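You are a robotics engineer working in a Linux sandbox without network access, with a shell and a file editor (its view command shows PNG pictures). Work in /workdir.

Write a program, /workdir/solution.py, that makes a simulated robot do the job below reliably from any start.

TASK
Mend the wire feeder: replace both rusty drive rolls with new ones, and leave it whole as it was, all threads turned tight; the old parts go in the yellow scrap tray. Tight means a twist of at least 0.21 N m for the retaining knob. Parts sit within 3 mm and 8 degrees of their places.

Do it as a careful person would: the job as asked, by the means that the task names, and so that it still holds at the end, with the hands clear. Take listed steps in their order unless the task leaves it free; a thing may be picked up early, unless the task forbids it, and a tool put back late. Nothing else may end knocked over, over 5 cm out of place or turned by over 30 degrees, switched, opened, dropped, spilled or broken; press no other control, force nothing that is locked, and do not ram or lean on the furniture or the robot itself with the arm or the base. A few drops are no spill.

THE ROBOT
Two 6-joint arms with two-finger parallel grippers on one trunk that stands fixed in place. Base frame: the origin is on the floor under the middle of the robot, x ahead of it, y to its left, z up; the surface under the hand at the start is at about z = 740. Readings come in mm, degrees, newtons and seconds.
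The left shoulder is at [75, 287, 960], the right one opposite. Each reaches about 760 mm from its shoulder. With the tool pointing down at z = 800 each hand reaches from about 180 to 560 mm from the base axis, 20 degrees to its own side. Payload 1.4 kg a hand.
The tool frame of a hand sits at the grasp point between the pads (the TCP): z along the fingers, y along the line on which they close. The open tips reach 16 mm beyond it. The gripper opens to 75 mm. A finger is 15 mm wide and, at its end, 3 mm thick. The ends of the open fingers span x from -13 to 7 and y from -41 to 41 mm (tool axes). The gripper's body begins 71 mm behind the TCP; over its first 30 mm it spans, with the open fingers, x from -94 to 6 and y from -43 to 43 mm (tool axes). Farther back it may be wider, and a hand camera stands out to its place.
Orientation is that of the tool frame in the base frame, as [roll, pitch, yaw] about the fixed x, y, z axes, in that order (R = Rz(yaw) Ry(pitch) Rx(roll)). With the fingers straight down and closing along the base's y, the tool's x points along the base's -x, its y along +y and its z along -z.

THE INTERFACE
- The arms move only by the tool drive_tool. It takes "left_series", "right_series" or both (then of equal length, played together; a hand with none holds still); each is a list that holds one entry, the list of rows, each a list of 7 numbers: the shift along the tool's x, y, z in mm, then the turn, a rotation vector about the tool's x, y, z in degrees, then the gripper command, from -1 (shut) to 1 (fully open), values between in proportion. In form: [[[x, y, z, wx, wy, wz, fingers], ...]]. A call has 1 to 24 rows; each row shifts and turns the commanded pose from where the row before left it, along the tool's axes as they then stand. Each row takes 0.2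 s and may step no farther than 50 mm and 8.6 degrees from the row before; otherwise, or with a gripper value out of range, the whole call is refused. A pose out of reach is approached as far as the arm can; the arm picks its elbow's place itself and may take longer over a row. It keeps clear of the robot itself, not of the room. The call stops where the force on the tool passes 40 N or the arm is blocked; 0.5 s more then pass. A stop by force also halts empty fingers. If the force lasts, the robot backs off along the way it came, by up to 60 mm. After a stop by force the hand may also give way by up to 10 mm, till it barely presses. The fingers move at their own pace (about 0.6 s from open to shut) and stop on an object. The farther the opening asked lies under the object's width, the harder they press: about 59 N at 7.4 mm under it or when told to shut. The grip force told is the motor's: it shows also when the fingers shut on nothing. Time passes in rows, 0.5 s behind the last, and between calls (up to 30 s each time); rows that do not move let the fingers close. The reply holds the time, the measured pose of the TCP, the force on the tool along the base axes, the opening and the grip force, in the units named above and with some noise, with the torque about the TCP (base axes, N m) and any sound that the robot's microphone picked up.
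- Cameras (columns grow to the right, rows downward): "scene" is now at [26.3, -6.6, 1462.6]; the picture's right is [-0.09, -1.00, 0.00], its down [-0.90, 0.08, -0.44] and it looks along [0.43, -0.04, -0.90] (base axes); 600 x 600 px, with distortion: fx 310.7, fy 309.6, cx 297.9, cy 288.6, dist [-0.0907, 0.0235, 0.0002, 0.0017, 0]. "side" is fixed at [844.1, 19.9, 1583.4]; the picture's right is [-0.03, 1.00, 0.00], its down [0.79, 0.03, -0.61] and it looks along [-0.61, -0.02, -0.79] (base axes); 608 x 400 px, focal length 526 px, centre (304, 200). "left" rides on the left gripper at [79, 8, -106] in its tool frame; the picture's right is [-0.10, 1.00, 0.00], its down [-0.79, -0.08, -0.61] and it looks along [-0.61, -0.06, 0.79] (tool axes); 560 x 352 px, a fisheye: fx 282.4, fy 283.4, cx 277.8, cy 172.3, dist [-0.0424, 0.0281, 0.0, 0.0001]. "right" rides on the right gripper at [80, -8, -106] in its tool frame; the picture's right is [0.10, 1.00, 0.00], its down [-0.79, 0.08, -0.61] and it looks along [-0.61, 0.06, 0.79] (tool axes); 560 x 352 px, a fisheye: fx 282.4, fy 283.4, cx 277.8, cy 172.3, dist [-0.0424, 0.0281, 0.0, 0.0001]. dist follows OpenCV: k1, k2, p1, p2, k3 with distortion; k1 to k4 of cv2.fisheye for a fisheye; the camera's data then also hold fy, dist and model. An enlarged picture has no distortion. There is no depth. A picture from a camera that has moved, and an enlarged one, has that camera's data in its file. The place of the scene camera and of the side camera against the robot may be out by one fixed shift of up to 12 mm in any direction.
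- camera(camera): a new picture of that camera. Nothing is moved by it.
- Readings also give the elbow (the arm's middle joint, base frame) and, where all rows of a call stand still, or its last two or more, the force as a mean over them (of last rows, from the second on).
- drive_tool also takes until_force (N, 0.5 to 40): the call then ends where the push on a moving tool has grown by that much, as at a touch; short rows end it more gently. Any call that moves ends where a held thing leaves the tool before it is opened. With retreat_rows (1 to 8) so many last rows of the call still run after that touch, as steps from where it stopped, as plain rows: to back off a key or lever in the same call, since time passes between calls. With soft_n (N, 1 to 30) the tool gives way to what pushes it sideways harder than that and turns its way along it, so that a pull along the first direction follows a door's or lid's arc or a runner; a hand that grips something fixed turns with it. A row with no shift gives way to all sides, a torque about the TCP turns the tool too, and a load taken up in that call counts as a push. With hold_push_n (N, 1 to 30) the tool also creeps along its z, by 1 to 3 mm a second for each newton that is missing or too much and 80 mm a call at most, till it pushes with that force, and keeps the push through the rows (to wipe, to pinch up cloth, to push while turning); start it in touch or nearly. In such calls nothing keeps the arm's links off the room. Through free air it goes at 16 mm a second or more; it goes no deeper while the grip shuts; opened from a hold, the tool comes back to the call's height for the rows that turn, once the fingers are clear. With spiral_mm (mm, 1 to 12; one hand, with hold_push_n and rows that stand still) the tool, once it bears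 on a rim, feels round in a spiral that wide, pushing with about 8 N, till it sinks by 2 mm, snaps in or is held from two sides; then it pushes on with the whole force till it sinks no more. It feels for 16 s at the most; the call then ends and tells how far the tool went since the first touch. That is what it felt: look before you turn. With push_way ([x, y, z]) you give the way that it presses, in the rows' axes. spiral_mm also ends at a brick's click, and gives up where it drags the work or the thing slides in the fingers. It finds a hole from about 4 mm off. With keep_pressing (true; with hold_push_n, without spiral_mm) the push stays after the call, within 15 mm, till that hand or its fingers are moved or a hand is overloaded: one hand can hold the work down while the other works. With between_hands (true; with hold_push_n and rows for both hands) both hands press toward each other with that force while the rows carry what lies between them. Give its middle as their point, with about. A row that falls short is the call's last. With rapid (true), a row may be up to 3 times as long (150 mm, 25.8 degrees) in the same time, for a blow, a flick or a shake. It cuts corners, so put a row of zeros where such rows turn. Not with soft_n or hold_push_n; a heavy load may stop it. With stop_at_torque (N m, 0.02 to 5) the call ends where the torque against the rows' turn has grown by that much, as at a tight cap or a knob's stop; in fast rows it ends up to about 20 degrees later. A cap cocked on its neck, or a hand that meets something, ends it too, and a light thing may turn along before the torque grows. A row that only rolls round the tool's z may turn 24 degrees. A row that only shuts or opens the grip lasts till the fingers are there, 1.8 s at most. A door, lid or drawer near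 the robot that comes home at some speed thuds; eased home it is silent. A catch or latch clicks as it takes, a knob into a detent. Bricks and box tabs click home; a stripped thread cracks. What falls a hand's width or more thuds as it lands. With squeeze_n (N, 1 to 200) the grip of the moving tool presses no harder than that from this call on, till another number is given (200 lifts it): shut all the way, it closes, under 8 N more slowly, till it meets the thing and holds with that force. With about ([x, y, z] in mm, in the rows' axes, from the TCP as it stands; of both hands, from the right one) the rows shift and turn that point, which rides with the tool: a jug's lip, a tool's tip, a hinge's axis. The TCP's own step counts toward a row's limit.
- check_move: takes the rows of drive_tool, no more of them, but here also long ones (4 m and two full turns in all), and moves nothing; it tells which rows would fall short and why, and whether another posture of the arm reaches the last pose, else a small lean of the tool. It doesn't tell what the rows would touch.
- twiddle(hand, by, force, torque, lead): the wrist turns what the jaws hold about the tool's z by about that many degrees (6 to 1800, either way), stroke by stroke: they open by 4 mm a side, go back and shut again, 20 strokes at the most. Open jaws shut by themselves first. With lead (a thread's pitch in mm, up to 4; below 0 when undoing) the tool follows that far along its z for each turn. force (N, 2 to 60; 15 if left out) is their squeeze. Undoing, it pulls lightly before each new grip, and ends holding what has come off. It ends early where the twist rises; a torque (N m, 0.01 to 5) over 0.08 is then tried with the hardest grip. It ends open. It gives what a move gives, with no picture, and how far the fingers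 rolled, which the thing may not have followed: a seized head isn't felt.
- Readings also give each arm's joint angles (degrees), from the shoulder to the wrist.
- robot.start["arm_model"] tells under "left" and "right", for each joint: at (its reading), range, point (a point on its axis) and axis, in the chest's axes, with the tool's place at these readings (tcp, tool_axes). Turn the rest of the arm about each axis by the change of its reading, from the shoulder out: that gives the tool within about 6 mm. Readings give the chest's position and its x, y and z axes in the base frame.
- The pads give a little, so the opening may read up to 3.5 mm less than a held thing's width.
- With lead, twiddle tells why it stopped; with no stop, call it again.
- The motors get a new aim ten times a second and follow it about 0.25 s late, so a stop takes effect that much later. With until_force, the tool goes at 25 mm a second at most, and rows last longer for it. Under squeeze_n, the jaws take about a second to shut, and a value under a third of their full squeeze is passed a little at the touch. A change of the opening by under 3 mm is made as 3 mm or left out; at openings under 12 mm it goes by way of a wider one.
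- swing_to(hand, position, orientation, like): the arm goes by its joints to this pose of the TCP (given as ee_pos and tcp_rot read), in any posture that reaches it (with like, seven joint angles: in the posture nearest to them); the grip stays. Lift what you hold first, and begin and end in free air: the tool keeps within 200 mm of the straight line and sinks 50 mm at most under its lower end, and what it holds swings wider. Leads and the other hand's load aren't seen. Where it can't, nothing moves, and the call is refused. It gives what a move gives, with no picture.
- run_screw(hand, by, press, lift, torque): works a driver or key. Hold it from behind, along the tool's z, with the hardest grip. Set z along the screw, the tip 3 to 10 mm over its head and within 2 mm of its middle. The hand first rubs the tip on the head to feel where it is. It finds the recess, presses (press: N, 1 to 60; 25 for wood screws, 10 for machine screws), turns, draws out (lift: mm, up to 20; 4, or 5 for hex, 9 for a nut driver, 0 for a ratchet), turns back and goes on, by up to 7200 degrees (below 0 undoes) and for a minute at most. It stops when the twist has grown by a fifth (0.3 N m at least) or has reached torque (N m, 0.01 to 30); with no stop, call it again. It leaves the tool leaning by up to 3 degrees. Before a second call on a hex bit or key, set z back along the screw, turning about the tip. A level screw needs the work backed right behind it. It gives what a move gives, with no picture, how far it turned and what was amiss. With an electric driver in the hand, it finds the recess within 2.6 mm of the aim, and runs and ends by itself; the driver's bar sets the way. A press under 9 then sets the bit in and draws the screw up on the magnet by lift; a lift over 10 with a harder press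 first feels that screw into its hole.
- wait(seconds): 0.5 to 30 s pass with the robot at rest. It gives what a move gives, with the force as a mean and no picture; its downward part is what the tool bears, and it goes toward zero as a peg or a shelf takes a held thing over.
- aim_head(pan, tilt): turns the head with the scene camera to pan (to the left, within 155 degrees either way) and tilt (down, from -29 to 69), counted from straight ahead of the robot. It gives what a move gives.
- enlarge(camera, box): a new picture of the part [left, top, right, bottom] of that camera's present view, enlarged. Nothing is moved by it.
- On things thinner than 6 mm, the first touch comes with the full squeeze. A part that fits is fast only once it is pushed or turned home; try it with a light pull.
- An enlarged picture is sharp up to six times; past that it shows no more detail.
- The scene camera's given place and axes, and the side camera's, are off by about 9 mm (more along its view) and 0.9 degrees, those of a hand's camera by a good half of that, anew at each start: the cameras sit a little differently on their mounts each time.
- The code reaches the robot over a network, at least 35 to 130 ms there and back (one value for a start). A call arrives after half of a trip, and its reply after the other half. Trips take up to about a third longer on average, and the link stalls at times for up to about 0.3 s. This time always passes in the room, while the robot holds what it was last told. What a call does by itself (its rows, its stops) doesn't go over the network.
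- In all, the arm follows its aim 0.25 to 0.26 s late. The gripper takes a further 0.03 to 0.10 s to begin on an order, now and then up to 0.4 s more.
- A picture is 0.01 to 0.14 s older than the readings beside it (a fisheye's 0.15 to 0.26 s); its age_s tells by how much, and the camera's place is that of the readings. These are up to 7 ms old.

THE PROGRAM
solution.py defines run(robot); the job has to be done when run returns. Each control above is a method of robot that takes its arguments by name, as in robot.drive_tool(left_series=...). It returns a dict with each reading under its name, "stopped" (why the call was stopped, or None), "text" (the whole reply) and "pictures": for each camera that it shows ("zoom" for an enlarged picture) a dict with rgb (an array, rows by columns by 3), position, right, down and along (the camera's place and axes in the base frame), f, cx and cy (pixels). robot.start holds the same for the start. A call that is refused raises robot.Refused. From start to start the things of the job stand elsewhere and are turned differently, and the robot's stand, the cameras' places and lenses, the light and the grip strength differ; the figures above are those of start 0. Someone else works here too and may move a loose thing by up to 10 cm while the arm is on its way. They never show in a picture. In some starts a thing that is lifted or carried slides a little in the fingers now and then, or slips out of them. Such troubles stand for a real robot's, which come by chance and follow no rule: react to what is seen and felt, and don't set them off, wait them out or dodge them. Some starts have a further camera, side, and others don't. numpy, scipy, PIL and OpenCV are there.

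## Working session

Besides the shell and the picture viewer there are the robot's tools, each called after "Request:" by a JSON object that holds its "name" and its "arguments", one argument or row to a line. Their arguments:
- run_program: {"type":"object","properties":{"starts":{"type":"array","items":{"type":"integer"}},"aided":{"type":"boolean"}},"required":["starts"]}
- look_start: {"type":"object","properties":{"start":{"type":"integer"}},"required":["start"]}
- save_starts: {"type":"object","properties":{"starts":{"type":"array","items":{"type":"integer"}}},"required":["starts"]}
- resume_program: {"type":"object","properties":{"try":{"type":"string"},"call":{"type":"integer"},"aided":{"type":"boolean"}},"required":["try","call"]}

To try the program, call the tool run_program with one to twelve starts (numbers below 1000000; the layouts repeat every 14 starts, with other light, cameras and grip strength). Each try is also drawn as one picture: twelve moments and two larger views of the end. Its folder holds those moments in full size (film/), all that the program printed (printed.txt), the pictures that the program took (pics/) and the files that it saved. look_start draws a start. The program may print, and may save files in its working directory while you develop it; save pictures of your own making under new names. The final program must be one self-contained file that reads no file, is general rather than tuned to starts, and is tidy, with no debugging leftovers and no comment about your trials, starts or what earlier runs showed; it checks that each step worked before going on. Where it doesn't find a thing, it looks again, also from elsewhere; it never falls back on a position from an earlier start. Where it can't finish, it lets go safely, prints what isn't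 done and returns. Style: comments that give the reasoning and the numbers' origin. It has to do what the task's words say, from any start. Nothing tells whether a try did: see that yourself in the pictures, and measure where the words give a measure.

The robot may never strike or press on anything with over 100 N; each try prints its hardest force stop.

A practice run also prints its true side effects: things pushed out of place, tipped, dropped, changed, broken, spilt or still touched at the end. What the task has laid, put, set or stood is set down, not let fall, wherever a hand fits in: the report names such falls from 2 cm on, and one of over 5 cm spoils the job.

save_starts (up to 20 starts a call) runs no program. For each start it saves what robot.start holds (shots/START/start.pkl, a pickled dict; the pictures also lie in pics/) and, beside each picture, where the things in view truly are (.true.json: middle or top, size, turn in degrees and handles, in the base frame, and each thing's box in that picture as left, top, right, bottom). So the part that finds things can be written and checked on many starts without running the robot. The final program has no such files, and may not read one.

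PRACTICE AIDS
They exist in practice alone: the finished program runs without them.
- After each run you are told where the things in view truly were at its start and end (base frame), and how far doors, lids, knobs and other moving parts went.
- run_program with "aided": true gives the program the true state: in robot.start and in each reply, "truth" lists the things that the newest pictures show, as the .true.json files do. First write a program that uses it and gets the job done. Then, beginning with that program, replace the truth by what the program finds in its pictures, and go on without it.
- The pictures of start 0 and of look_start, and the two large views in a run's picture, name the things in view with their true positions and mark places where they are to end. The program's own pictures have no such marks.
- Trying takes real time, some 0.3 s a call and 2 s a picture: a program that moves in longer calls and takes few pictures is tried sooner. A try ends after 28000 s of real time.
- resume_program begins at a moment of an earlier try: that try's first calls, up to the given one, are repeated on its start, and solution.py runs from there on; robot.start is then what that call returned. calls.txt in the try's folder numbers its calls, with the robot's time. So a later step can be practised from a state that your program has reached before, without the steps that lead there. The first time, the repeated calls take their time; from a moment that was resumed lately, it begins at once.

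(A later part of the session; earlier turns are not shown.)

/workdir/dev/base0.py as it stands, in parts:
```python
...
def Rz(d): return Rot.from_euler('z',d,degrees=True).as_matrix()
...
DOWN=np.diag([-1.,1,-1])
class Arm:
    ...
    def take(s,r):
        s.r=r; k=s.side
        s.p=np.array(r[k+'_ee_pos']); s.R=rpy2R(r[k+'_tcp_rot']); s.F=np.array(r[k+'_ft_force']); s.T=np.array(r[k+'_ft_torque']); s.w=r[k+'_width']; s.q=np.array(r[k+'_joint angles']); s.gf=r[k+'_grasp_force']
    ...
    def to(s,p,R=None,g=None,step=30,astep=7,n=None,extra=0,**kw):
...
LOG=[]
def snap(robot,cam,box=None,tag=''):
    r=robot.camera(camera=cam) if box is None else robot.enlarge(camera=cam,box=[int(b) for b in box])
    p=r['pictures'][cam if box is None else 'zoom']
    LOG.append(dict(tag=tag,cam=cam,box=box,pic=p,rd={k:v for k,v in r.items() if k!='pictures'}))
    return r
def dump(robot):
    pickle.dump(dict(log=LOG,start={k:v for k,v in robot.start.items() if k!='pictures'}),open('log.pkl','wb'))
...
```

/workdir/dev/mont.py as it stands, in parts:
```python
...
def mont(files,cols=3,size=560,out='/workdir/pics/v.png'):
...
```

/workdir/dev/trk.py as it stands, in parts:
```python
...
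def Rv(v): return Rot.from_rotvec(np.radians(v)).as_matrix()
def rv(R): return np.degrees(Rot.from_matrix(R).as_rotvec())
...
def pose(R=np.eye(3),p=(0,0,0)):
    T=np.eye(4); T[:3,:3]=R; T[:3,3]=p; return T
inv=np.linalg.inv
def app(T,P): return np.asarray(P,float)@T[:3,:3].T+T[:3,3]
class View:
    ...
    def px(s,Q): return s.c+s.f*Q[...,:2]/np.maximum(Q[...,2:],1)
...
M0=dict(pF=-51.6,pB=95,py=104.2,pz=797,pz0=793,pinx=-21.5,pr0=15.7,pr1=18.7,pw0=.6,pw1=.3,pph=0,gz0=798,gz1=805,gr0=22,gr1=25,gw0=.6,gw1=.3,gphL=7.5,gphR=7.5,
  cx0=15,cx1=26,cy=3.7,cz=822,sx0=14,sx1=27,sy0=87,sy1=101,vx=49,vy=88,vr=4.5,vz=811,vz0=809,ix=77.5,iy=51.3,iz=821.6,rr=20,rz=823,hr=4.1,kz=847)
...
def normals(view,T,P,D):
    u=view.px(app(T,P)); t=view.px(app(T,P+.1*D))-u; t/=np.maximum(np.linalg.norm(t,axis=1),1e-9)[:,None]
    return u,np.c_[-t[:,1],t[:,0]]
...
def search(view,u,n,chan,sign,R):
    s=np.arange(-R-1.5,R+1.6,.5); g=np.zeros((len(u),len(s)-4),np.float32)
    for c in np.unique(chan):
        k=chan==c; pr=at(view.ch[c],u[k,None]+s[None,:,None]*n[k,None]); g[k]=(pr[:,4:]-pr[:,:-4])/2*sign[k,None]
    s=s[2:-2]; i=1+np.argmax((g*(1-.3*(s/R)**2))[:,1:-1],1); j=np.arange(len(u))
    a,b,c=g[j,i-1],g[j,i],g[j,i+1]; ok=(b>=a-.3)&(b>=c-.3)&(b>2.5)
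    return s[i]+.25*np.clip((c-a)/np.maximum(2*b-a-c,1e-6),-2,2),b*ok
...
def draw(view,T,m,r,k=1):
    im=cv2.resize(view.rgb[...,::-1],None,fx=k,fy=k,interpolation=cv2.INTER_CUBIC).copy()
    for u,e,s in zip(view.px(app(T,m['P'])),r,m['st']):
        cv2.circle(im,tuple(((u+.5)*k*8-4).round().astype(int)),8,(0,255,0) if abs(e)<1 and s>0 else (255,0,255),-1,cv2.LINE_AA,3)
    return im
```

View /workdir/pics/v.png

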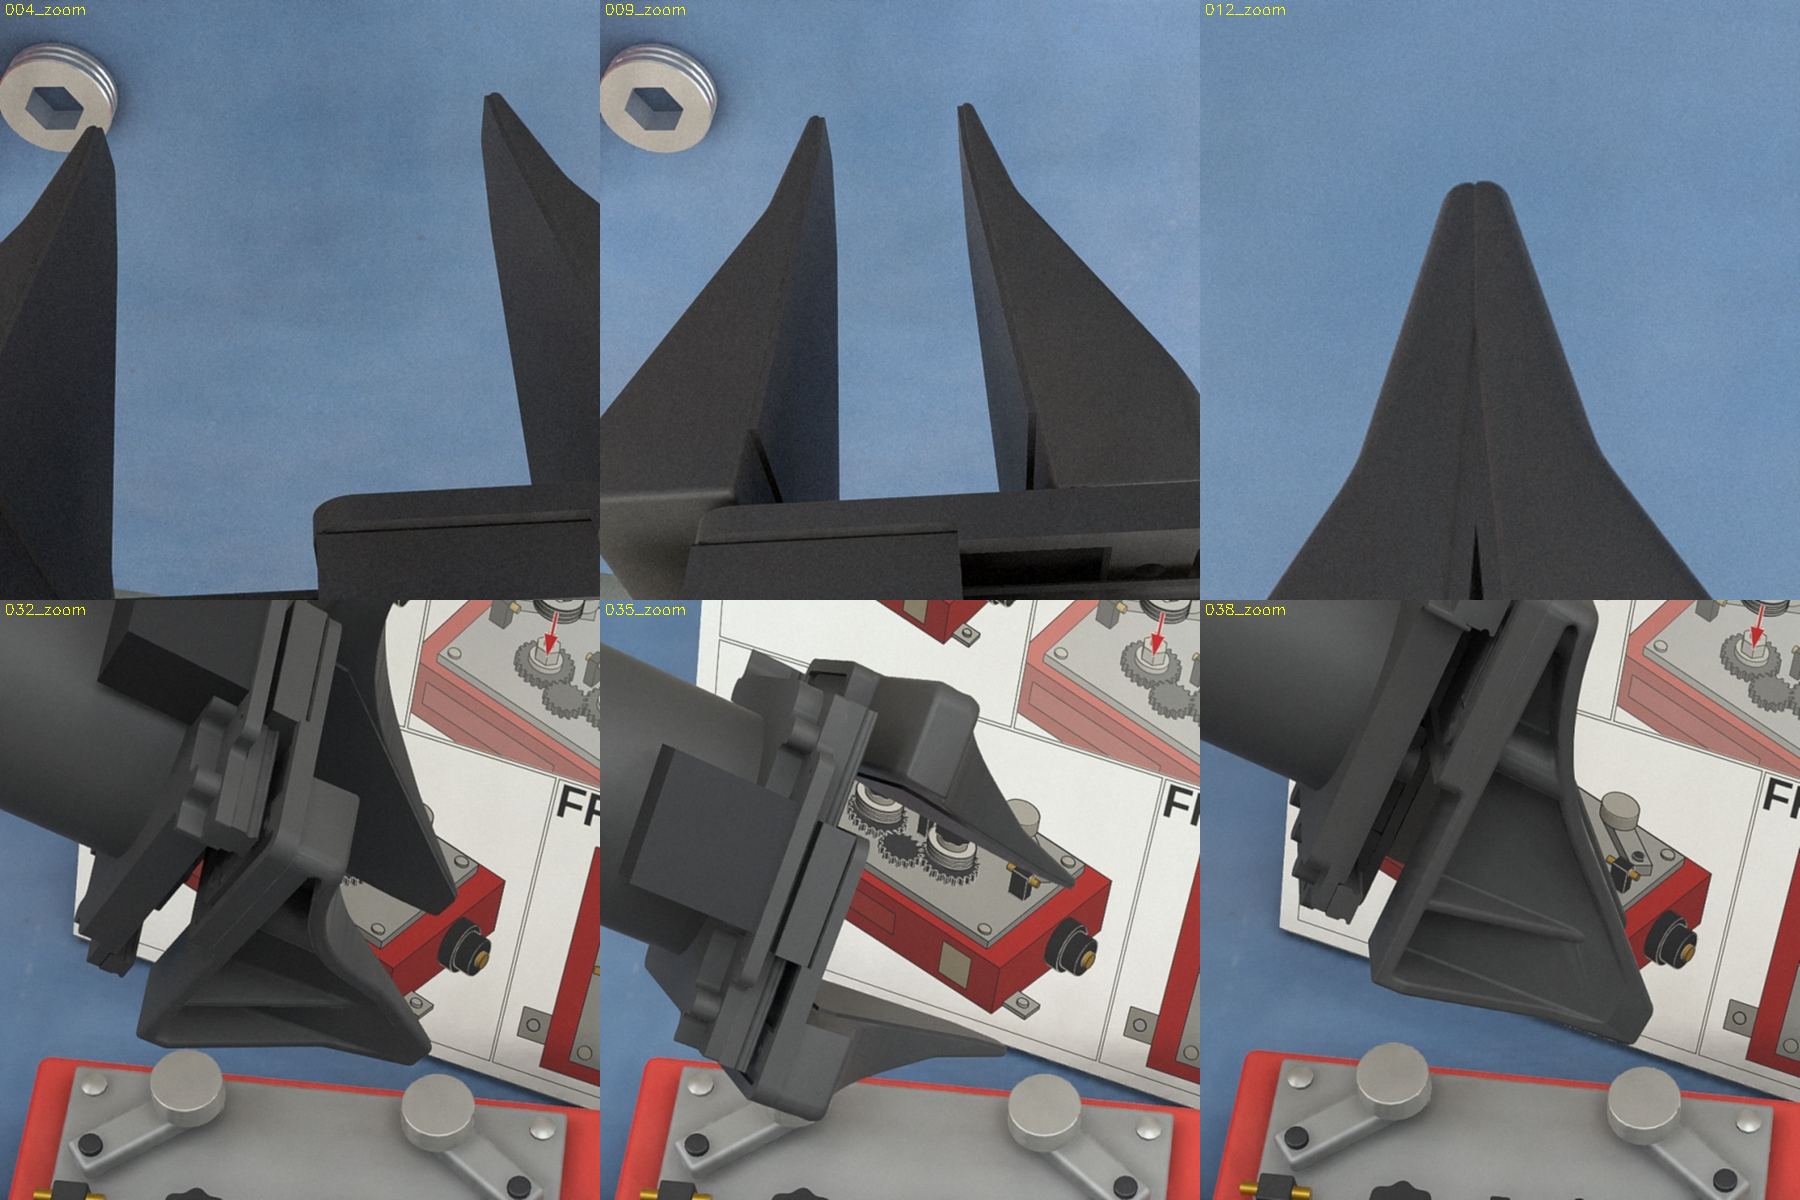

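```bash
cd /workdir; cat dev/base0.py > solution.py; cat >> solution.py <<'EOF'
def run(robot):
    L=Arm(robot,'left'); R=Arm(robot,'right')
    for A,sg in ((L,1),(R,-1)):
        A.to([300,sg*330,1000],DOWN)
        A.to([300,sg*330,880],Rz(sg*20)@DOWN)
        for g in (0.8,0,-0.8):
            A.to(A.cp,g=g,extra=3); snap(robot,A.side,[180,110,380,310],'fing'+A.side); LOG[-1]['w']=A.w; LOG[-1]['arm']=(A.p,A.R,A.q,A.cp,A.cR)
    dump(robot)
EOF
```

```text
(no output)
```

Request:
{"name": "run_program", "arguments": {
  "starts": [20,21,22,23,24,25],
  "aided": true
}}

```text
start 20: the program ran to its end; ended at 17 s after 16 calls; force stops 0; side effects: none; picture: runs/006_start20/film.png
truly, at the start (base frame, mm): drive roll middle [323.0, 57.0, 746.0], turned 125.0 degrees; drive roll middle [548.0, 437.0, 746.0], turned 79.0 degrees; retaining knob middle [445.0, 134.0, 835.0], turned -90.0 degrees; retaining knob middle [445.0, 66.0, 835.0], turned -90.0 degrees; rusty drive roll middle [445.0, 134.0, 817.0], turned -90.0 degrees; rusty drive roll middle [445.0, 66.0, 817.0], turned -90.0 degrees; feeder scrap top [397.0, -158.0, 744.0], turned -103.0 degrees; yellow scrap tray middle [397.0, -158.0, 755.0], turned -103.0 degrees; wire feeder leaflet middle [695.0, 190.0, 873.0], turned -89.0 degrees
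truly, at the end (base frame, mm): drive roll middle [323.0, 57.0, 746.0], turned 125.0 degrees; drive roll middle [548.0, 437.0, 746.0], turned 79.0 degrees; retaining knob middle [445.0, 134.0, 835.0], turned -90.0 degrees; retaining knob middle [445.0, 66.0, 835.0], turned -90.0 degrees; rusty drive roll middle [445.0, 134.0, 817.0], turned -90.0 degrees; rusty drive roll middle [445.0, 66.0, 817.0], turned -90.0 degrees; feeder scrap top [397.0, -158.0, 744.0], turned -103.0 degrees; yellow scrap tray middle [397.0, -158.0, 755.0], turned -103.0 degrees; wire feeder leaflet middle [695.0, 190.0, 873.0], turned -89.0 degrees

start 21: the program ran to its end; ended at 17 s after 16 calls; force stops 0; side effects: none; picture: runs/006_start21/film.png
truly, at the start (base frame, mm): drive roll middle [239.0, 115.0, 746.0], turned 164.0 degrees; drive roll middle [244.0, 234.0, 746.0], turned 37.0 degrees; retaining knob middle [345.0, -16.0, 835.0], turned -90.0 degrees; retaining knob middle [345.0, -84.0, 835.0], turned -90.0 degrees; rusty drive roll middle [345.0, -16.0, 817.0], turned -90.0 degrees; rusty drive roll middle [345.0, -84.0, 817.0], turned -90.0 degrees; feeder scrap top [292.0, -318.0, 744.0], turned -62.0 degrees; yellow scrap tray middle [292.0, -318.0, 755.0], turned -62.0 degrees; wire feeder leaflet middle [593.0, 13.0, 873.0], turned -77.0 degrees
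truly, at the end (base frame, mm): drive roll middle [239.0, 115.0, 746.0], turned 164.0 degrees; drive roll middle [244.0, 234.0, 746.0], turned 37.0 degrees; retaining knob middle [345.0, -16.0, 835.0], turned -90.0 degrees; retaining knob middle [345.0, -84.0, 835.0], turned -90.0 degrees; rusty drive roll middle [345.0, -16.0, 817.0], turned -90.0 degrees; rusty drive roll middle [345.0, -84.0, 817.0], turned -90.0 degrees; feeder scrap top [292.0, -318.0, 744.0], turned -62.0 degrees; yellow scrap tray middle [292.0, -318.0, 755.0], turned -62.0 degrees; wire feeder leaflet middle [593.0, 13.0, 873.0], turned -77.0 degrees

start 22: the program ran to its end; ended at 17 s after 16 calls; force stops 0; side effects: none; picture: runs/006_start22/film.png
truly, at the start (base frame, mm): drive roll middle [414.0, 156.0, 746.0], turned -131.0 degrees; drive roll middle [228.0, 92.0, 746.0], turned -58.0 degrees; retaining knob middle [345.0, 34.0, 835.0], turned -90.0 degrees; retaining knob middle [345.0, -34.0, 835.0], turned -90.0 degrees; rusty drive roll middle [345.0, 34.0, 817.0], turned -90.0 degrees; rusty drive roll middle [345.0, -34.0, 817.0], turned -90.0 degrees; feeder scrap top [327.0, -331.0, 744.0], turned -86.0 degrees; yellow scrap tray middle [327.0, -331.0, 755.0], turned -86.0 degrees; wire feeder leaflet middle [612.0, 74.0, 873.0], turned -83.0 degrees
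truly, at the end (base frame, mm): drive roll middle [414.0, 156.0, 746.0], turned -131.0 degrees; drive roll middle [228.0, 92.0, 746.0], turned -58.0 degrees; retaining knob middle [345.0, 34.0, 835.0], turned -90.0 degrees; retaining knob middle [345.0, -34.0, 835.0], turned -90.0 degrees; rusty drive roll middle [345.0, 34.0, 817.0], turned -90.0 degrees; rusty drive roll middle [345.0, -34.0, 817.0], turned -90.0 degrees; feeder scrap top [327.0, -331.0, 744.0], turned -86.0 degrees; yellow scrap tray middle [327.0, -331.0, 755.0], turned -86.0 degrees; wire feeder leaflet middle [612.0, 74.0, 873.0], turned -83.0 degrees

start 23: the program ran to its end; ended at 18 s after 16 calls; force stops 0; side effects: none; picture: runs/006_start23/film.png
truly, at the start (base frame, mm): drive roll middle [387.0, 270.0, 746.0], turned 171.0 degrees; drive roll middle [251.0, 384.0, 746.0], turned 38.0 degrees; retaining knob middle [345.0, 134.0, 835.0], turned -90.0 degrees; retaining knob middle [345.0, 66.0, 835.0], turned -90.0 degrees; rusty drive roll middle [345.0, 134.0, 817.0], turned -90.0 degrees; rusty drive roll middle [345.0, 66.0, 817.0], turned -90.0 degrees; feeder scrap top [246.0, -158.0, 744.0], turned -83.0 degrees; yellow scrap tray middle [246.0, -158.0, 755.0], turned -83.0 degrees; wire feeder leaflet middle [582.0, 7.0, 873.0], turned -105.0 degrees
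truly, at the end (base frame, mm): drive roll middle [387.0, 270.0, 746.0], turned 171.0 degrees; drive roll middle [251.0, 384.0, 746.0], turned 38.0 degrees; retaining knob middle [345.0, 134.0, 835.0], turned -90.0 degrees; retaining knob middle [345.0, 66.0, 835.0], turned -90.0 degrees; rusty drive roll middle [345.0, 134.0, 817.0], turned -90.0 degrees; rusty drive roll middle [345.0, 66.0, 817.0], turned -90.0 degrees; feeder scrap top [246.0, -158.0, 744.0], turned -83.0 degrees; yellow scrap tray middle [246.0, -158.0, 755.0], turned -83.0 degrees; wire feeder leaflet middle [582.0, 7.0, 873.0], turned -105.0 degrees

start 24: the program ran to its end; ended at 18 s after 16 calls; force stops 0; side effects: none; picture: runs/006_start24/film.png
truly, at the start (base frame, mm): drive roll middle [450.0, 338.0, 746.0], turned -140.0 degrees; drive roll middle [279.0, 345.0, 746.0], turned -131.0 degrees; retaining knob middle [395.0, 134.0, 835.0], turned -90.0 degrees; retaining knob middle [395.0, 66.0, 835.0], turned -90.0 degrees; rusty drive roll middle [395.0, 134.0, 817.0], turned -90.0 degrees; rusty drive roll middle [395.0, 66.0, 817.0], turned -90.0 degrees; feeder scrap top [338.0, -197.0, 744.0], turned -78.0 degrees; yellow scrap tray middle [338.0, -197.0, 755.0], turned -78.0 degrees; wire feeder leaflet middle [691.0, 195.0, 873.0], turned -94.0 degrees
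truly, at the end (base frame, mm): drive roll middle [450.0, 338.0, 746.0], turned -140.0 degrees; drive roll middle [279.0, 345.0, 746.0], turned -131.0 degrees; retaining knob middle [395.0, 134.0, 835.0], turned -90.0 degrees; retaining knob middle [395.0, 66.0, 835.0], turned -90.0 degrees; rusty drive roll middle [395.0, 134.0, 817.0], turned -90.0 degrees; rusty drive roll middle [395.0, 66.0, 817.0], turned -90.0 degrees; feeder scrap top [338.0, -197.0, 744.0], turned -78.0 degrees; yellow scrap tray middle [338.0, -197.0, 755.0], turned -78.0 degrees; wire feeder leaflet middle [691.0, 195.0, 873.0], turned -94.0 degrees

start 25: the program ran to its end; ended at 17 s after 16 calls; force stops 0; side effects: none; picture: runs/006_start25/film.png
truly, at the start (base frame, mm): drive roll middle [427.0, 115.0, 746.0], turned -130.0 degrees; drive roll middle [337.0, 167.0, 746.0], turned 124.0 degrees; retaining knob middle [445.0, -66.0, 835.0], turned -90.0 degrees; retaining knob middle [445.0, -134.0, 835.0], turned -90.0 degrees; rusty drive roll middle [445.0, -66.0, 817.0], turned -90.0 degrees; rusty drive roll middle [445.0, -134.0, 817.0], turned -90.0 degrees; feeder scrap top [426.0, -428.0, 744.0], turned -106.0 degrees; yellow scrap tray middle [426.0, -428.0, 755.0], turned -106.0 degrees
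truly, at the end (base frame, mm): drive roll middle [427.0, 115.0, 746.0], turned -130.0 degrees; drive roll middle [337.0, 167.0, 746.0], turned 124.0 degrees; retaining knob middle [445.0, -66.0, 835.0], turned -90.0 degrees; retaining knob middle [445.0, -134.0, 835.0], turned -90.0 degrees; rusty drive roll middle [445.0, -66.0, 817.0], turned -90.0 degrees; rusty drive roll middle [445.0, -134.0, 817.0], turned -90.0 degrees; feeder scrap top [426.0, -428.0, 744.0], turned -106.0 degrees; yellow scrap tray middle [426.0, -428.0, 755.0], turned -106.0 degrees
```

```bash
cd /workdir; cat > dev/fing.py <<'EOF'
import sys; sys.path.insert(0,'dev')
from trk import *; from mont import mont; import pickle,glob
from scipy.optimize import least_squares
from scipy.sparse import lil_matrix
G=[]
for run in ['runs/005_start9']+sorted(glob.glob('runs/006_*')):
    lg=pickle.load(open(run+'/log.pkl','rb'))['log']
    for s in ('left','right'):
        g=[l for l in lg if l['tag']=='fing'+s]
        vs=[View(l['pic']) for l in g]
        Ms=[inv(v.T)@pose(l['arm'][1],l['arm'][0]) for v,l in zip(vs,g)]
        G.append(dict(v=vs,w=[l['w'] for l in g],M=Ms[0].copy(),M0=Ms[0],run=run+s))
print(inv(G[0]['M']),inv(G[1]['M']),inv(G[2]['M']),inv(G[5]['M']),sep='\n')
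# initial guess from one picture
g=G[0]; v=g['v'][2]; w=g['w'][2]; C=inv(g['M'])
def hit(px,ax,val):
    d=C[:3,:3]@np.r_[(np.array(px)*560/600-v.c)/v.f,1]; return C[:3,3]+d*(val-C[ax,3])/d[ax]
print(w,[hit(p,1,-w/2) for p in ((224,117),(232,160),(237,240),(239,490))])
print([hit(p,0,6) for p in ((224,117),(210,122),(170,207),(2,412))])
print([hit(p,0,6) for p in ((359,107),(373,108),(417,190),(575,358))])
pickle.dump(G,open('/tmp/G.pkl','wb'))
EOF
python3 dev/fing.py
```

```text
[[  -0.1    -0.79   -0.61   79.63]
 [   1.     -0.08   -0.06    6.8 ]
 [  -0.     -0.61    0.79 -104.71]
 [   0.      0.      0.      1.  ]]
[[   0.1    -0.79   -0.61   79.66]
 [   1.      0.08    0.06   -8.42]
 [  -0.     -0.61    0.79 -107.64]
 [   0.      0.      0.      1.  ]]
[[  -0.1    -0.79   -0.61   78.96]
 [   1.     -0.08   -0.06    8.35]
 [   0.     -0.61    0.79 -105.11]
 [   0.      0.      0.      1.  ]]
[[   0.1    -0.79   -0.61   79.86]
 [   1.      0.08    0.06   -7.69]
 [  -0.     -0.61    0.79 -107.33]
 [   0.      0.      0.      1.  ]]
26.0 [array([  6.54, -13.  ,  10.36]), array([ -3.56, -13.  ,  10.45]), array([-14.78, -13.  ,  -0.43]), array([-33.5 , -13.  , -40.93])]
[array([  6.  , -13.15,  11.21]), array([  6.  , -15.7 ,   9.88]), array([  6.  , -20.09, -14.32]), array([  6.  , -36.05, -51.47])]
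[array([ 6.  , 12.24, 10.76]), array([ 6.  , 14.77, 10.02]), array([  6.  ,  19.49, -14.8 ]), array([  6.  ,  33.72, -48.75])]
```

```bash
cd /workdir; cat > dev/fing2.py <<'EOF'
import sys; sys.path.insert(0,'dev')
from trk import *; from mont import mont; import pickle
G=pickle.load(open('/tmp/G.pkl','rb'))
# polyline nodes (x, thickness, z): rear inner edge up to the tip, then front outer edge
N0=np.array([[-30,0,-32],[-14.8,0,0],[-3.5,0,13],[5.5,0,13.5],[6,2.7,12.5],[6,7,-12],[6,20,-44]],float)
SEG=[(0,1),(1,2),(2,3),(3,4),(4,5),(5,6)]
def samples(N,w):
    P=[];D=[]
    for g in (1,-1):
        for a,b in SEG:
            n={0:16,1:10,2:6,3:2,4:16,5:16}[a]; t=(np.arange(n)+.5)/n*.8+.1
            p=N[a]+t[:,None]*(N[b]-N[a]); d=np.tile(N[b]-N[a],(n,1))
            p[:,1]=g*(p[:,1]+w/2); d[:,1]*=g
            P.append(p); D.append(g*d/np.linalg.norm(d,axis=1)[:,None])
    return np.vstack(P),np.vstack(D)
def fmatch(v,M,N,w,R):
    P,D=samples(N,w); u,n=normals(v,M,P,D); n=-n
    k=np.nonzero((u>4).all(1)&(u<[v.w-5,v.h-5]).all(1))[0]
    d,st=search(v,u[k],n[k],np.zeros(len(k),int),np.ones(len(k)),R)
    return dict(k=k,P=P[k],n=n[k],v=u[k]+d[:,None]*n[k],st=st)
N=N0.copy(); free=[(0,0),(1,0),(1,2),(2,0),(2,2),(3,0),(3,2),(4,0),(4,1),(4,2),(5,0),(5,1),(5,2),(6,0),(6,1)]
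for g in G: g['x']=np.zeros(6)
PR=np.array([3,3,3,.35,.35,.35])
def Mof(g,x): return pose(Rv(x[3:]),x[:3])@g['M0']
for it,R in enumerate([40,40,30,20,15,10,8,6,4,3,3,2,2,2]):
    sig=max(R/2.5,.6); A=np.eye(len(free))*.05; b=np.zeros(len(free)); ims=[]; keep=[]
    for g in G:
        Js=[];Jm=[];rs=[];ws=[]
        for v,w in zip(g['v'],g['w']):
            if w<5: continue
            M=Mof(g,g['x']); m=fmatch(v,M,N,w,R); u=v.px(app(M,m['P'])); r=((m['v']-u)*m['n']).sum(1)
            Js.append(np.array([((v.px(app(Mof(g,g['x']+.01*e),m['P']))-u)*m['n']).sum(1)/.01 for e in np.eye(6)]).T)
            jm=[]
            for f in free:
                N2=N.copy(); N2[f]+=.01; jm.append(((v.px(app(M,samples(N2,w)[0][m['k']]))-u)*m['n']).sum(1)/.01)
            Jm.append(np.array(jm).T); rs.append(r); ws.append((m['st']>0)/(1+(r/sig)**2)**2/sig**2)
            if R==2: ims.append(draw(v,M,m,r))
        J=np.vstack(Js);Jm=np.vstack(Jm);r=np.concatenate(rs);W=np.concatenate(ws)[:,None]
        H=J.T@(W*J)+np.diag(1/PR**2); gr=J.T@(W[:,0]*r)-g['x']/PR**2; B=J.T@(W*Jm)
        A+=Jm.T@(W*Jm)-B.T@np.linalg.solve(H,B); b+=Jm.T@(W[:,0]*r)-B.T@np.linalg.solve(H,gr); keep.append((H,gr,B)); g['q']=(np.mean(abs(r)<1),np.std(r[abs(r)<1]))
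    x=np.linalg.solve(A,b)*(it>2)
    for f,e in zip(free,x): N[f]+=e
    for g,(H,gr,B) in zip(G,keep): g['x']+=np.linalg.solve(H,gr-B@x)
print(N)
for g in G: print(g['run'],g['x'],np.round(g['q'],2),inv(Mof(g,g['x']))[:3,3],inv(g['M0'])[:3,3])
mont([ims[i] for i in (0,2,7,9,11,20)],3,560)
EOF
python3 dev/fing2.py
```

```text
[[-36.55   0.   -32.  ]
 [-18.42   0.     0.5 ]
 [ -5.45   0.    14.9 ]
 [  4.78   0.    14.8 ]
 [  5.44   2.64  15.72]
 [  5.51   7.59 -12.49]
 [  5.54  20.74 -44.  ]]
runs/005_start9left [-0.08  1.34  2.55  0.18 -0.27  0.07] [0.86 0.25] [  82.24    7.11 -105.89] [  79.63    6.8  -104.71]
runs/005_start9right [  4.54  -4.39 -12.95   0.18   0.17   0.16] [0.84 0.21] [  67.85  -11.83 -100.14] [  79.66   -8.42 -107.64]
runs/006_start20left [ 2.9  -2.39 -4.55 -0.05 -0.15  0.02] [0.86 0.26] [  74.58    5.03 -102.96] [  78.96    8.35 -105.11]
runs/006_start20right [ 3.2   5.54  1.74 -0.23 -0.11 -0.41] [0.81 0.26] [  83.88  -10.98 -105.78] [  78.74   -7.3  -107.8 ]
runs/006_start21left [ 0.76  0.98  3.27  0.49  0.37 -0.05] [0.84 0.27] [  82.73    7.33 -107.55] [  79.88    7.79 -105.59]
runs/006_start21right [ 1.44 -4.73  8.81  0.38 -0.48  0.04] [0.82 0.29] [  81.41   -9.36 -117.17] [  79.86   -7.69 -107.33]
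runs/006_start22left [ 0.71  6.02 -3.27 -0.31  0.69  0.08] [0.83 0.26] [ 82.04   7.1  -99.35] [  79.19    7.56 -105.6 ]
runs/006_start22right [ 4.54  3.24 10.06  0.19  0.1   0.35] [0.79 0.26] [  87.27  -13.6  -113.34] [  79.04   -8.21 -107.38]
runs/006_start23left [-1.09 -0.56 -4.63 -0.03 -0.41 -0.04] [0.82 0.25] [  76.48    8.18 -102.17] [  79.84    7.38 -105.49]
runs/006_start23right [-7.28  4.94  9.68 -0.56  0.03  0.55] [0.87 0.26] [  90.21   -1.97 -112.24] [  79.71   -8.2  -107.56]
runs/006_start24left [  2.87  -2.32 -10.8    0.06  -0.11   0.14] [0.86 0.26] [ 71.38   4.54 -98.32] [  79.51    8.22 -105.44]
runs/006_start24right [-5.28  0.84  1.77  0.16 -0.03  0.26] [0.83 0.27] [  81.57   -2.25 -108.12] [  79.31   -7.34 -107.26]
runs/006_start25left [-0.13 -5.13 -2.3  -0.02  0.02 -0.27] [0.84 0.23] [  74.49    7.22 -106.74] [  79.94    7.65 -105.41]
runs/006_start25right [-1.29 -3.91  0.19 -0.46  0.15 -0.43] [0.81 0.3 ] [  77.3    -6.08 -109.57] [  80.16   -7.63 -107.05]
numpy/_core/_methods.py:222: RuntimeWarning: Degrees of freedom <= 0 for slice
  ret = _var(a, axis=axis, dtype=dtype, out=out, ddof=ddof,
numpy/_core/_methods.py:180: RuntimeWarning: invalid value encountered in divide
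  arrmean = um.true_divide(arrmean, div, out=arrmean,
numpy/_core/_methods.py:214: RuntimeWarning: invalid value encountered in scalar divide
  ret = ret.dtype.type(ret / rcount)
```

View /workdir/pics/v.png

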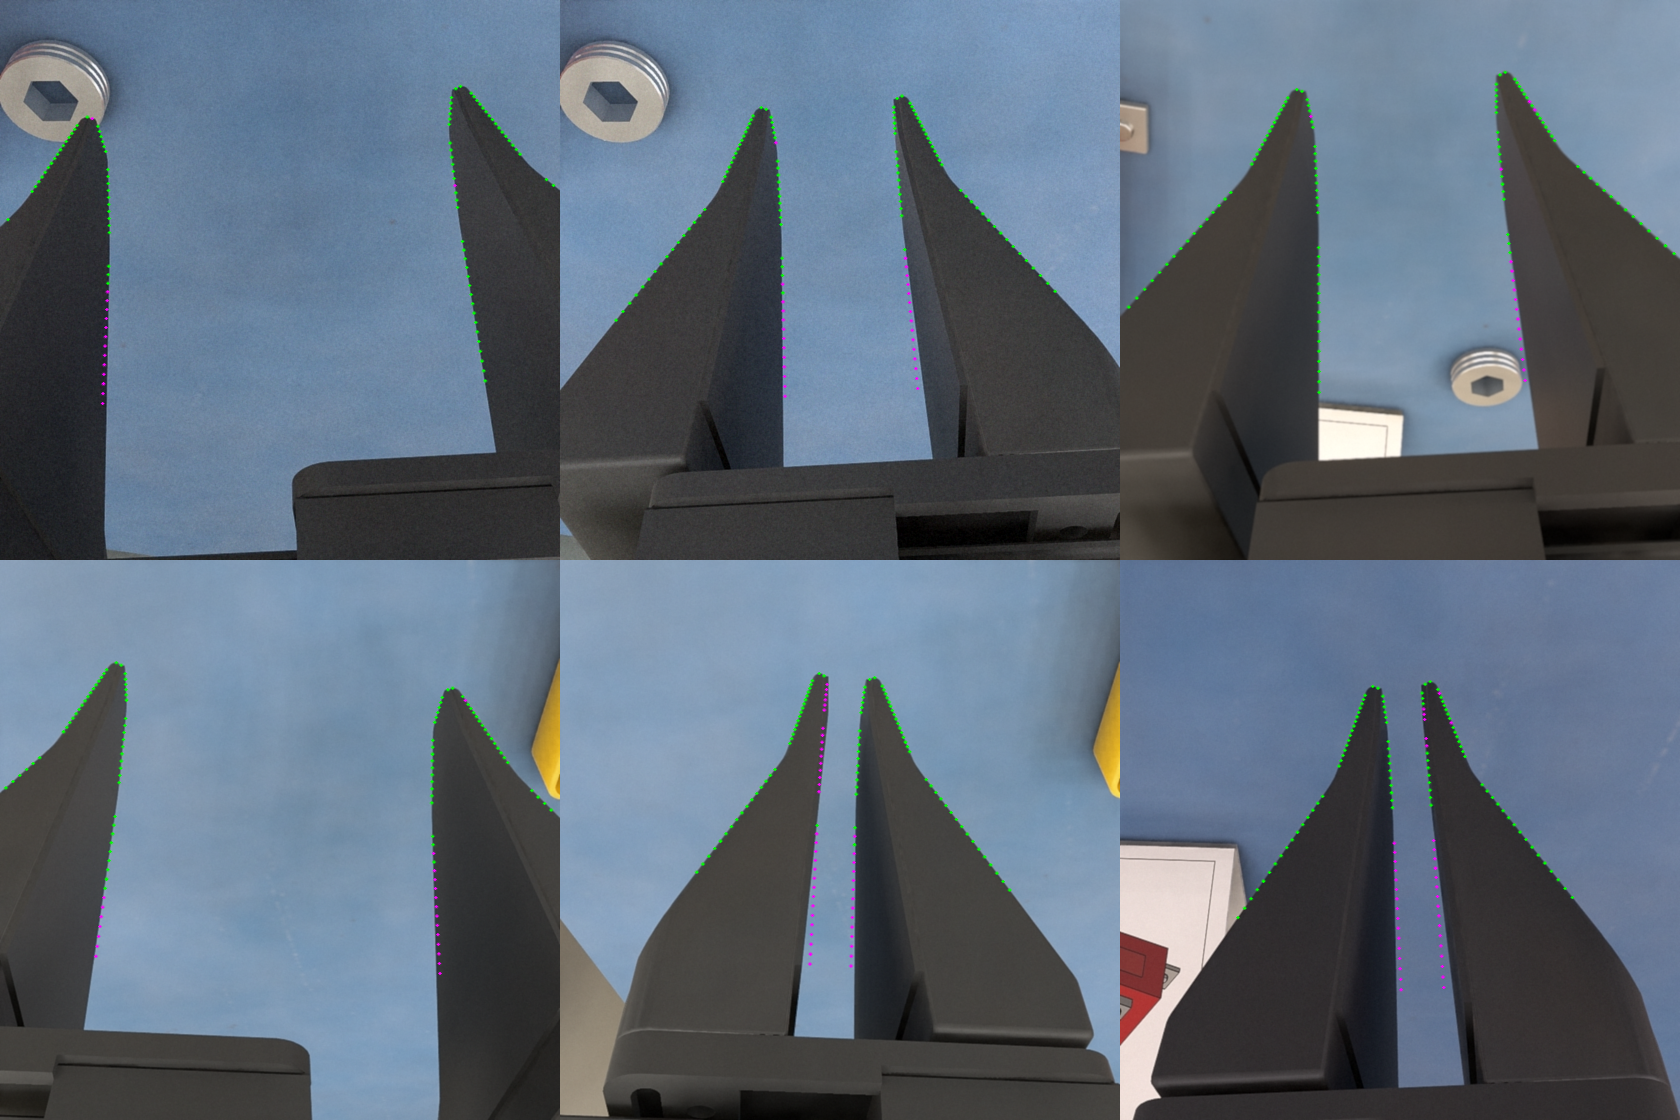

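```bash
cd /workdir; sed -i 's/free=\[(0,0),(1,0)/free=[(0,0),(0,1),(1,1),(1,0)/; s/if w<5: continue/if w<20: continue/' dev/fing2.py; sed -i 's/^print(N)/print(N.round(2).tolist())/; s/(0,2,7,9,11,20)/(0,2,7,9,11,12)/' dev/fing2.py; python3 dev/fing2.py 2>/dev/null | cut -c1-130
cat > dev/kin.py <<'EOF'
from trk import *
class Kin:
    def __init__(s,start,side):
        m=start['arm_model'][side]; use=[0,1,3,4,5,6]; s.use=use
        s.q0=np.array(m['at'])[use]; s.lim=np.array(m['range'])[use]; s.pt=np.array(m['point'])[use]+[0,0,960]; s.ax=np.array(m['axis'])[use]
        s.ax/=np.linalg.norm(s.ax,axis=1)[:,None]
        U,_,Vt=np.linalg.svd(np.array(m['tool_axes']).T); s.T0=pose(U@Vt,np.array(m['tcp'])+[0,0,960])
    def fk(s,q):
        T=np.eye(4); J=[]
        for a,p,d in zip(s.ax,s.pt,q-s.q0):
            J.append((T[:3,:3]@a,app(T,p))); R=Rv(a*d); T=T@pose(R,p-R@p)
        T=T@s.T0
        return T,np.array([np.r_[np.cross(a,T[:3,3]-p)*np.pi/180,a] for a,p in J]).T
EOF
cat > dev/t2.py <<'EOF'
import sys; sys.path.insert(0,'dev')
from kin import *; import pickle
from scipy.optimize import least_squares
M,D=pickle.load(open('/tmp/D2.pkl','rb'))
for run,c,side in (('004_start10',(395,100),'left'),('004_start0',(395,0),'left'),('004_start7',(345,-50),'right')):
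    K=Kin(pickle.load(open(f'runs/{run}/log.pkl','rb'))['start'],side)
    ds=[d for d in D if d[1]==c and d[0]['tag']=='pose'][:9]
    obs=[]
    for d in ds:
        l=d[0]; Tr=pose(l['arm'][1],l['arm'][0]); q=l['arm'][2][K.use]; Tk,J=K.fk(q); v=View(l['pic'])
        obs.append((Tr,J,inv(Tr)@v.T,pose(p=[*c,0])@inv(d[2])))
    print('fk err',np.abs(Tk[:3,3]-Tr[:3,3]),rv(Tk[:3,:3]@Tr[:3,:3].T))
    def res(x,pr=True):
        out=[]
        for Tr,J,Mn,C in obs:
            e=J@x[:6]; Tt=pose(Rv(e[3:])@Tr[:3,:3],Tr[:3,3]+e[:3]+x[12:15])
            Tm=C@inv(Mn@pose(Rv(x[9:12]),x[6:9])); out.append(np.r_[Tm[:3,3]-Tt[:3,3],rv(Tm[:3,:3]@Tt[:3,:3].T)*3])
        return np.r_[np.ravel(out),x[:6]/3*.5,x[6:9]/5*.5,x[9:12]/.4*.5,x[12:]/3*.5] if pr else np.array(out)
    r=least_squares(res,np.zeros(15)); print(run,r.x); print(res(r.x,False)/[1,1,1,3,3,3])
EOF
python3 dev/t2.py
```

```text
[[-47.66, 1.96, -32.0], [-17.89, -0.04, 0.83], [-5.44, 0.0, 14.88], [4.74, 0.0, 14.82], [5.59, 2.57, 15.47], [5.66, 7.49, -12.58],
runs/005_start9left [-0.05  1.27  2.54  0.15 -0.28  0.05] [1.   0.18] [  82.18    7.08 -105.93] [  79.63    6.8  -104.71]
runs/005_start9right [  4.47  -4.35 -12.92   0.2    0.19   0.19] [1.  0.2] [  67.89  -11.77 -100.15] [  79.66   -8.42 -107.64]
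runs/006_start20left [ 2.8  -2.36 -4.59 -0.04 -0.11 -0.01] [1.  0.2] [  74.57    5.12 -102.92] [  78.96    8.35 -105.11]
runs/006_start20right [ 3.03  5.52  1.73 -0.24 -0.04 -0.44] [1.   0.17] [  83.87  -10.81 -105.79] [  78.74   -7.3  -107.8 ]
runs/006_start21left [ 0.83  0.98  3.31  0.49  0.34 -0.04] [1.   0.18] [  82.76    7.26 -107.59] [  79.88    7.79 -105.59]
runs/006_start21right [ 1.39 -4.71  8.84  0.39 -0.46  0.06] [1.  0.2] [  81.45   -9.3  -117.18] [  79.86   -7.69 -107.33]
runs/006_start22left [ 0.78  6.03 -3.22 -0.3   0.67  0.08] [1.   0.16] [ 82.08   7.04 -99.37] [  79.19    7.56 -105.6 ]
runs/006_start22right [ 4.46  3.21 10.01  0.17  0.12  0.35] [1.  0.2] [  87.23  -13.52 -113.32] [  79.04   -8.21 -107.38]
runs/006_start23left [-1.02 -0.52 -4.64 -0.02 -0.43 -0.02] [1.   0.15] [  76.51    8.11 -102.15] [  79.84    7.38 -105.49]
runs/006_start23right [-7.29  4.96  9.61 -0.56  0.04  0.56] [1.   0.13] [  90.19   -1.95 -112.17] [  79.71   -8.2  -107.56]
runs/006_start24left [  2.76  -2.38 -10.79   0.03  -0.06   0.08] [1.   0.12] [ 71.34   4.64 -98.37] [  79.51    8.22 -105.44]
runs/006_start24right [-5.26  0.77  1.74  0.13 -0.04  0.28] [0.98 0.18] [  81.5    -2.27 -108.15] [  79.31   -7.34 -107.26]
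runs/006_start25left [-0.13 -5.1  -2.28  0.    0.02 -0.29] [1.   0.15] [  74.54    7.22 -106.74] [  79.94    7.65 -105.41]
runs/006_start25right [-1.23 -3.87  0.19 -0.44  0.12 -0.4 ] [0.95 0.21] [  77.32   -6.14 -109.55] [  80.16   -7.63 -107.05]
fk err [0.27 0.01 0.16] [ 0.01 -0.    0.01]
004_start10 [-0.25  0.83 -0.45  0.71  0.46  1.48 -3.68 -4.19 -6.28  0.28  0.13  0.13  1.49  0.94 -0.25]
[[ 0.43  0.29  0.25 -0.09 -0.07  0.16]
 [ 0.68  0.62  0.54 -0.13  0.08  0.14]
 [ 0.53  0.85  0.17  0.16  0.09  0.09]
 [-0.43 -0.53 -0.42  0.08  0.07 -0.09]
 [-0.42 -0.64  0.18  0.12 -0.17 -0.15]
 [ 0.21  0.55 -0.05 -0.12 -0.21  0.2 ]
 [-0.31  0.19 -0.27  0.05 -0.16  0.1 ]
 [-0.29 -0.4  -0.29 -0.03  0.07 -0.27]
 [-0.37 -0.9  -0.13  0.17  0.16 -0.21]]
fk err [0.15 0.07 0.15] [ 0.02 -0.02  0.02]
004_start0 [-0.46  0.9   0.46  0.6   0.3   0.49 -4.72  2.59 -1.45  0.21 -0.4  -0.21  5.27  0.25  3.53]
[[-0.39 -1.11  0.7  -0.06 -0.19 -0.05]
 [-0.03 -0.41  0.18 -0.03  0.06 -0.02]
 [ 0.97  1.17 -0.63  0.1   0.11  0.18]
 [ 0.13  0.63 -0.1   0.1   0.15  0.12]
 [-0.37 -0.12  0.17  0.1  -0.2  -0.13]
 [ 0.07 -0.31  0.71 -0.07 -0.42  0.17]
 [ 0.35  0.88 -0.93  0.17 -0.07  0.26]
 [-0.08  0.3  -0.19 -0.16  0.17 -0.28]
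 [-0.49 -1.03  0.2   0.08  0.19 -0.37]]
fk err [0.09 0.02 0.13] [ 0.01 -0.02  0.01]
004_start7 [-0.3   0.49  0.21  2.4   1.37 -0.21 -4.33 -2.76  1.71  0.31 -0.14 -0.02  9.16  3.47 -0.34]
[[ 0.32 -0.28  0.19  0.04 -0.21 -0.1 ]
 [ 0.65 -0.8   0.08 -0.06  0.01 -0.09]
 [-0.2   1.39  0.34  0.1  -0.01  0.15]
 [ 0.54 -0.3  -0.12 -0.03  0.15 -0.03]
 [ 0.02 -0.6  -0.13 -0.04 -0.25 -0.17]
 [-0.68  0.72 -0.3  -0.11 -0.14  0.19]
 [ 0.14 -0.04  0.24  0.05 -0.13 -0.03]
 [ 0.39 -0.74 -0.11  0.13  0.33 -0.06]
 [-0.93  0.75 -0.19 -0.09  0.19  0.22]]
```

```bash
cd /workdir; cat >> dev/kin.py <<'EOF'
    def ik(s,T,q):
        q=np.array(q,float)
        for i in range(30):
            F,J=s.fk(q); e=np.r_[T[:3,3]-F[:3,3],rv(T[:3,:3]@F[:3,:3].T)]
            if abs(e).max()<1e-3: break
            q+=np.clip(np.linalg.solve(J.T@J+1e-4*np.eye(6),J.T@e),-15,15)
        return q
EOF
(cat dev/base0.py; sed -n '/^def pose/,/^def app/p' dev/trk.py; tail -n +2 dev/kin.py) > solution.py; cat >> solution.py <<'EOF'
def run(robot):
    out=[]
    for side,sg in (('left',1),('right',-1)):
        A=Arm(robot,side); K=Kin(robot.start,side)
        A.to([300,sg*330,1000],DOWN)
        A.to([420,sg*300,900],DOWN,extra=2)
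        q=K.ik(pose(A.cR,A.cp),A.q[K.use])
        def go(q,tag,**kw):
            T=K.fk(q)[0]; A.to(T[:3,3],T[:3,:3],**kw); m=K.ik(pose(A.R,A.p),q); out.append((side,tag,q.copy(),m,A.q[K.use],A.F,A.T))
        go(q,'s')
        d=np.array([1,1,1,1,1,1.])
        for s,n in ((1,10),(-1,14)):
            for i in range(n): q=q+s*.15*d; go(q,'fine')
        for s in (2,-2,1.2,-1.2,4,-4):
            q=q+s*d; go(q,'big'); go(q,'rest',n=3)
        for s in (2,-2):
            q=q+s*d; go(q,'slow',n=8)
        # decaying dither
        for rep in range(3):
            q=q+np.array([1,-1,1,1,-1,1])*(1.5 if rep%2 else -1.5); go(q,'pre')
            rows=[]; Tc=pose(A.cR,A.cp)
            for a in (1.2,1.2,-1.0,-1.0,.8,.8,-.65,-.65,.5,.5,-.4,-.4,.3,.3,-.2,-.2,0):
                T=K.fk(q+a*d)[0]; D=inv(Tc)@T; rows.append([*map(float,D[:3,3]),*map(float,rv(D[:3,:3])),1]); Tc=T
            A.take(robot.drive_tool(**{side+'_series':[rows]})); out.append((side,'dith',q.copy(),K.ik(pose(A.R,A.p),q),A.q[K.use],A.F,A.T))
    pickle.dump(out,open('fr.pkl','wb'))
EOF
```

```text
(no output)
```

Request:
{"name": "run_program", "arguments": {
  "starts": [7,30],
  "aided": true
}}

```text
start 7: the program ran to its end; ended at 109 s after 94 calls; force stops 0; side effects: none; picture: runs/007_start7/film.png
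truly, at the start (base frame, mm): drive roll middle [239.0, 115.0, 746.0], turned 164.0 degrees; drive roll middle [244.0, 234.0, 746.0], turned 37.0 degrees; retaining knob middle [345.0, -16.0, 835.0], turned -90.0 degrees; retaining knob middle [345.0, -84.0, 835.0], turned -90.0 degrees; rusty drive roll middle [345.0, -16.0, 817.0], turned -90.0 degrees; rusty drive roll middle [345.0, -84.0, 817.0], turned -90.0 degrees; feeder scrap top [292.0, -318.0, 744.0], turned -62.0 degrees; yellow scrap tray middle [292.0, -318.0, 755.0], turned -62.0 degrees; wire feeder leaflet middle [593.0, 13.0, 873.0], turned -77.0 degrees
truly, at the end (base frame, mm): drive roll middle [239.0, 115.0, 746.0], turned 164.0 degrees; drive roll middle [244.0, 234.0, 746.0], turned 37.0 degrees; retaining knob middle [345.0, -16.0, 835.0], turned -90.0 degrees; retaining knob middle [345.0, -84.0, 835.0], turned -90.0 degrees; rusty drive roll middle [345.0, -16.0, 817.0], turned -90.0 degrees; rusty drive roll middle [345.0, -84.0, 817.0], turned -90.0 degrees; feeder scrap top [292.0, -318.0, 744.0], turned -62.0 degrees; yellow scrap tray middle [292.0, -318.0, 755.0], turned -62.0 degrees; wire feeder leaflet middle [593.0, 13.0, 873.0], turned -77.0 degrees

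start 30: the program ran to its end; ended at 108 s after 94 calls; force stops 0; side effects: none; picture: runs/007_start30/film.png
truly, at the start (base frame, mm): drive roll middle [524.0, 145.0, 746.0], turned -157.0 degrees; drive roll middle [393.0, 276.0, 746.0], turned 56.0 degrees; retaining knob middle [495.0, 34.0, 835.0], turned -90.0 degrees; retaining knob middle [495.0, -34.0, 835.0], turned -90.0 degrees; rusty drive roll middle [495.0, 34.0, 817.0], turned -90.0 degrees; rusty drive roll middle [495.0, -34.0, 817.0], turned -90.0 degrees; feeder scrap top [446.0, -227.0, 744.0], turned -101.0 degrees; yellow scrap tray middle [446.0, -227.0, 755.0], turned -101.0 degrees
truly, at the end (base frame, mm): drive roll middle [524.0, 145.0, 746.0], turned -157.0 degrees; drive roll middle [393.0, 276.0, 746.0], turned 56.0 degrees; retaining knob middle [495.0, 34.0, 835.0], turned -90.0 degrees; retaining knob middle [495.0, -34.0, 835.0], turned -90.0 degrees; rusty drive roll middle [495.0, 34.0, 817.0], turned -90.0 degrees; rusty drive roll middle [495.0, -34.0, 817.0], turned -90.0 degrees; feeder scrap top [446.0, -227.0, 744.0], turned -101.0 degrees; yellow scrap tray middle [446.0, -227.0, 755.0], turned -101.0 degrees
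```

```bash
cd /workdir; python3 - <<'EOF'
import pickle,numpy as np,cv2
cols=[(0,0,255),(0,160,0),(255,0,0),(0,170,200),(200,0,200),(0,0,0)]
ims=[]
for run in ('007_start7','007_start30'):
    o=pickle.load(open(f'runs/{run}/fr.pkl','rb'))
    for side in ('left','right'):
        d=[x for x in o if x[0]==side]; im=np.full((400,900,3),255,np.uint8)
        for y in np.arange(-.8,.81,.2): cv2.line(im,(0,int(200-y*220)),(900,int(200-y*220)),(220,220,220)); cv2.putText(im,f'{y:.1f}',(0,int(200-y*220)),0,.4,(0,0,0))
        for j in range(6):
            P=np.array([(30+i*19,200-220*(x[2][j]-x[3][j])) for i,x in enumerate(d)]).astype(np.int32); cv2.polylines(im,[P],False,cols[j],1,cv2.LINE_AA); cv2.putText(im,f'J{j+1}',(100+40*j,15),0,.5,cols[j])
        for i,x in enumerate(d): cv2.putText(im,x[1][0],(26+i*19,395),0,.4,(0,0,0))
        ims.append(im)
cv2.imwrite('pics/v.png',np.vstack([np.hstack(ims[:2]),np.hstack(ims[2:])]))
EOF
```

```text
(no output)
```

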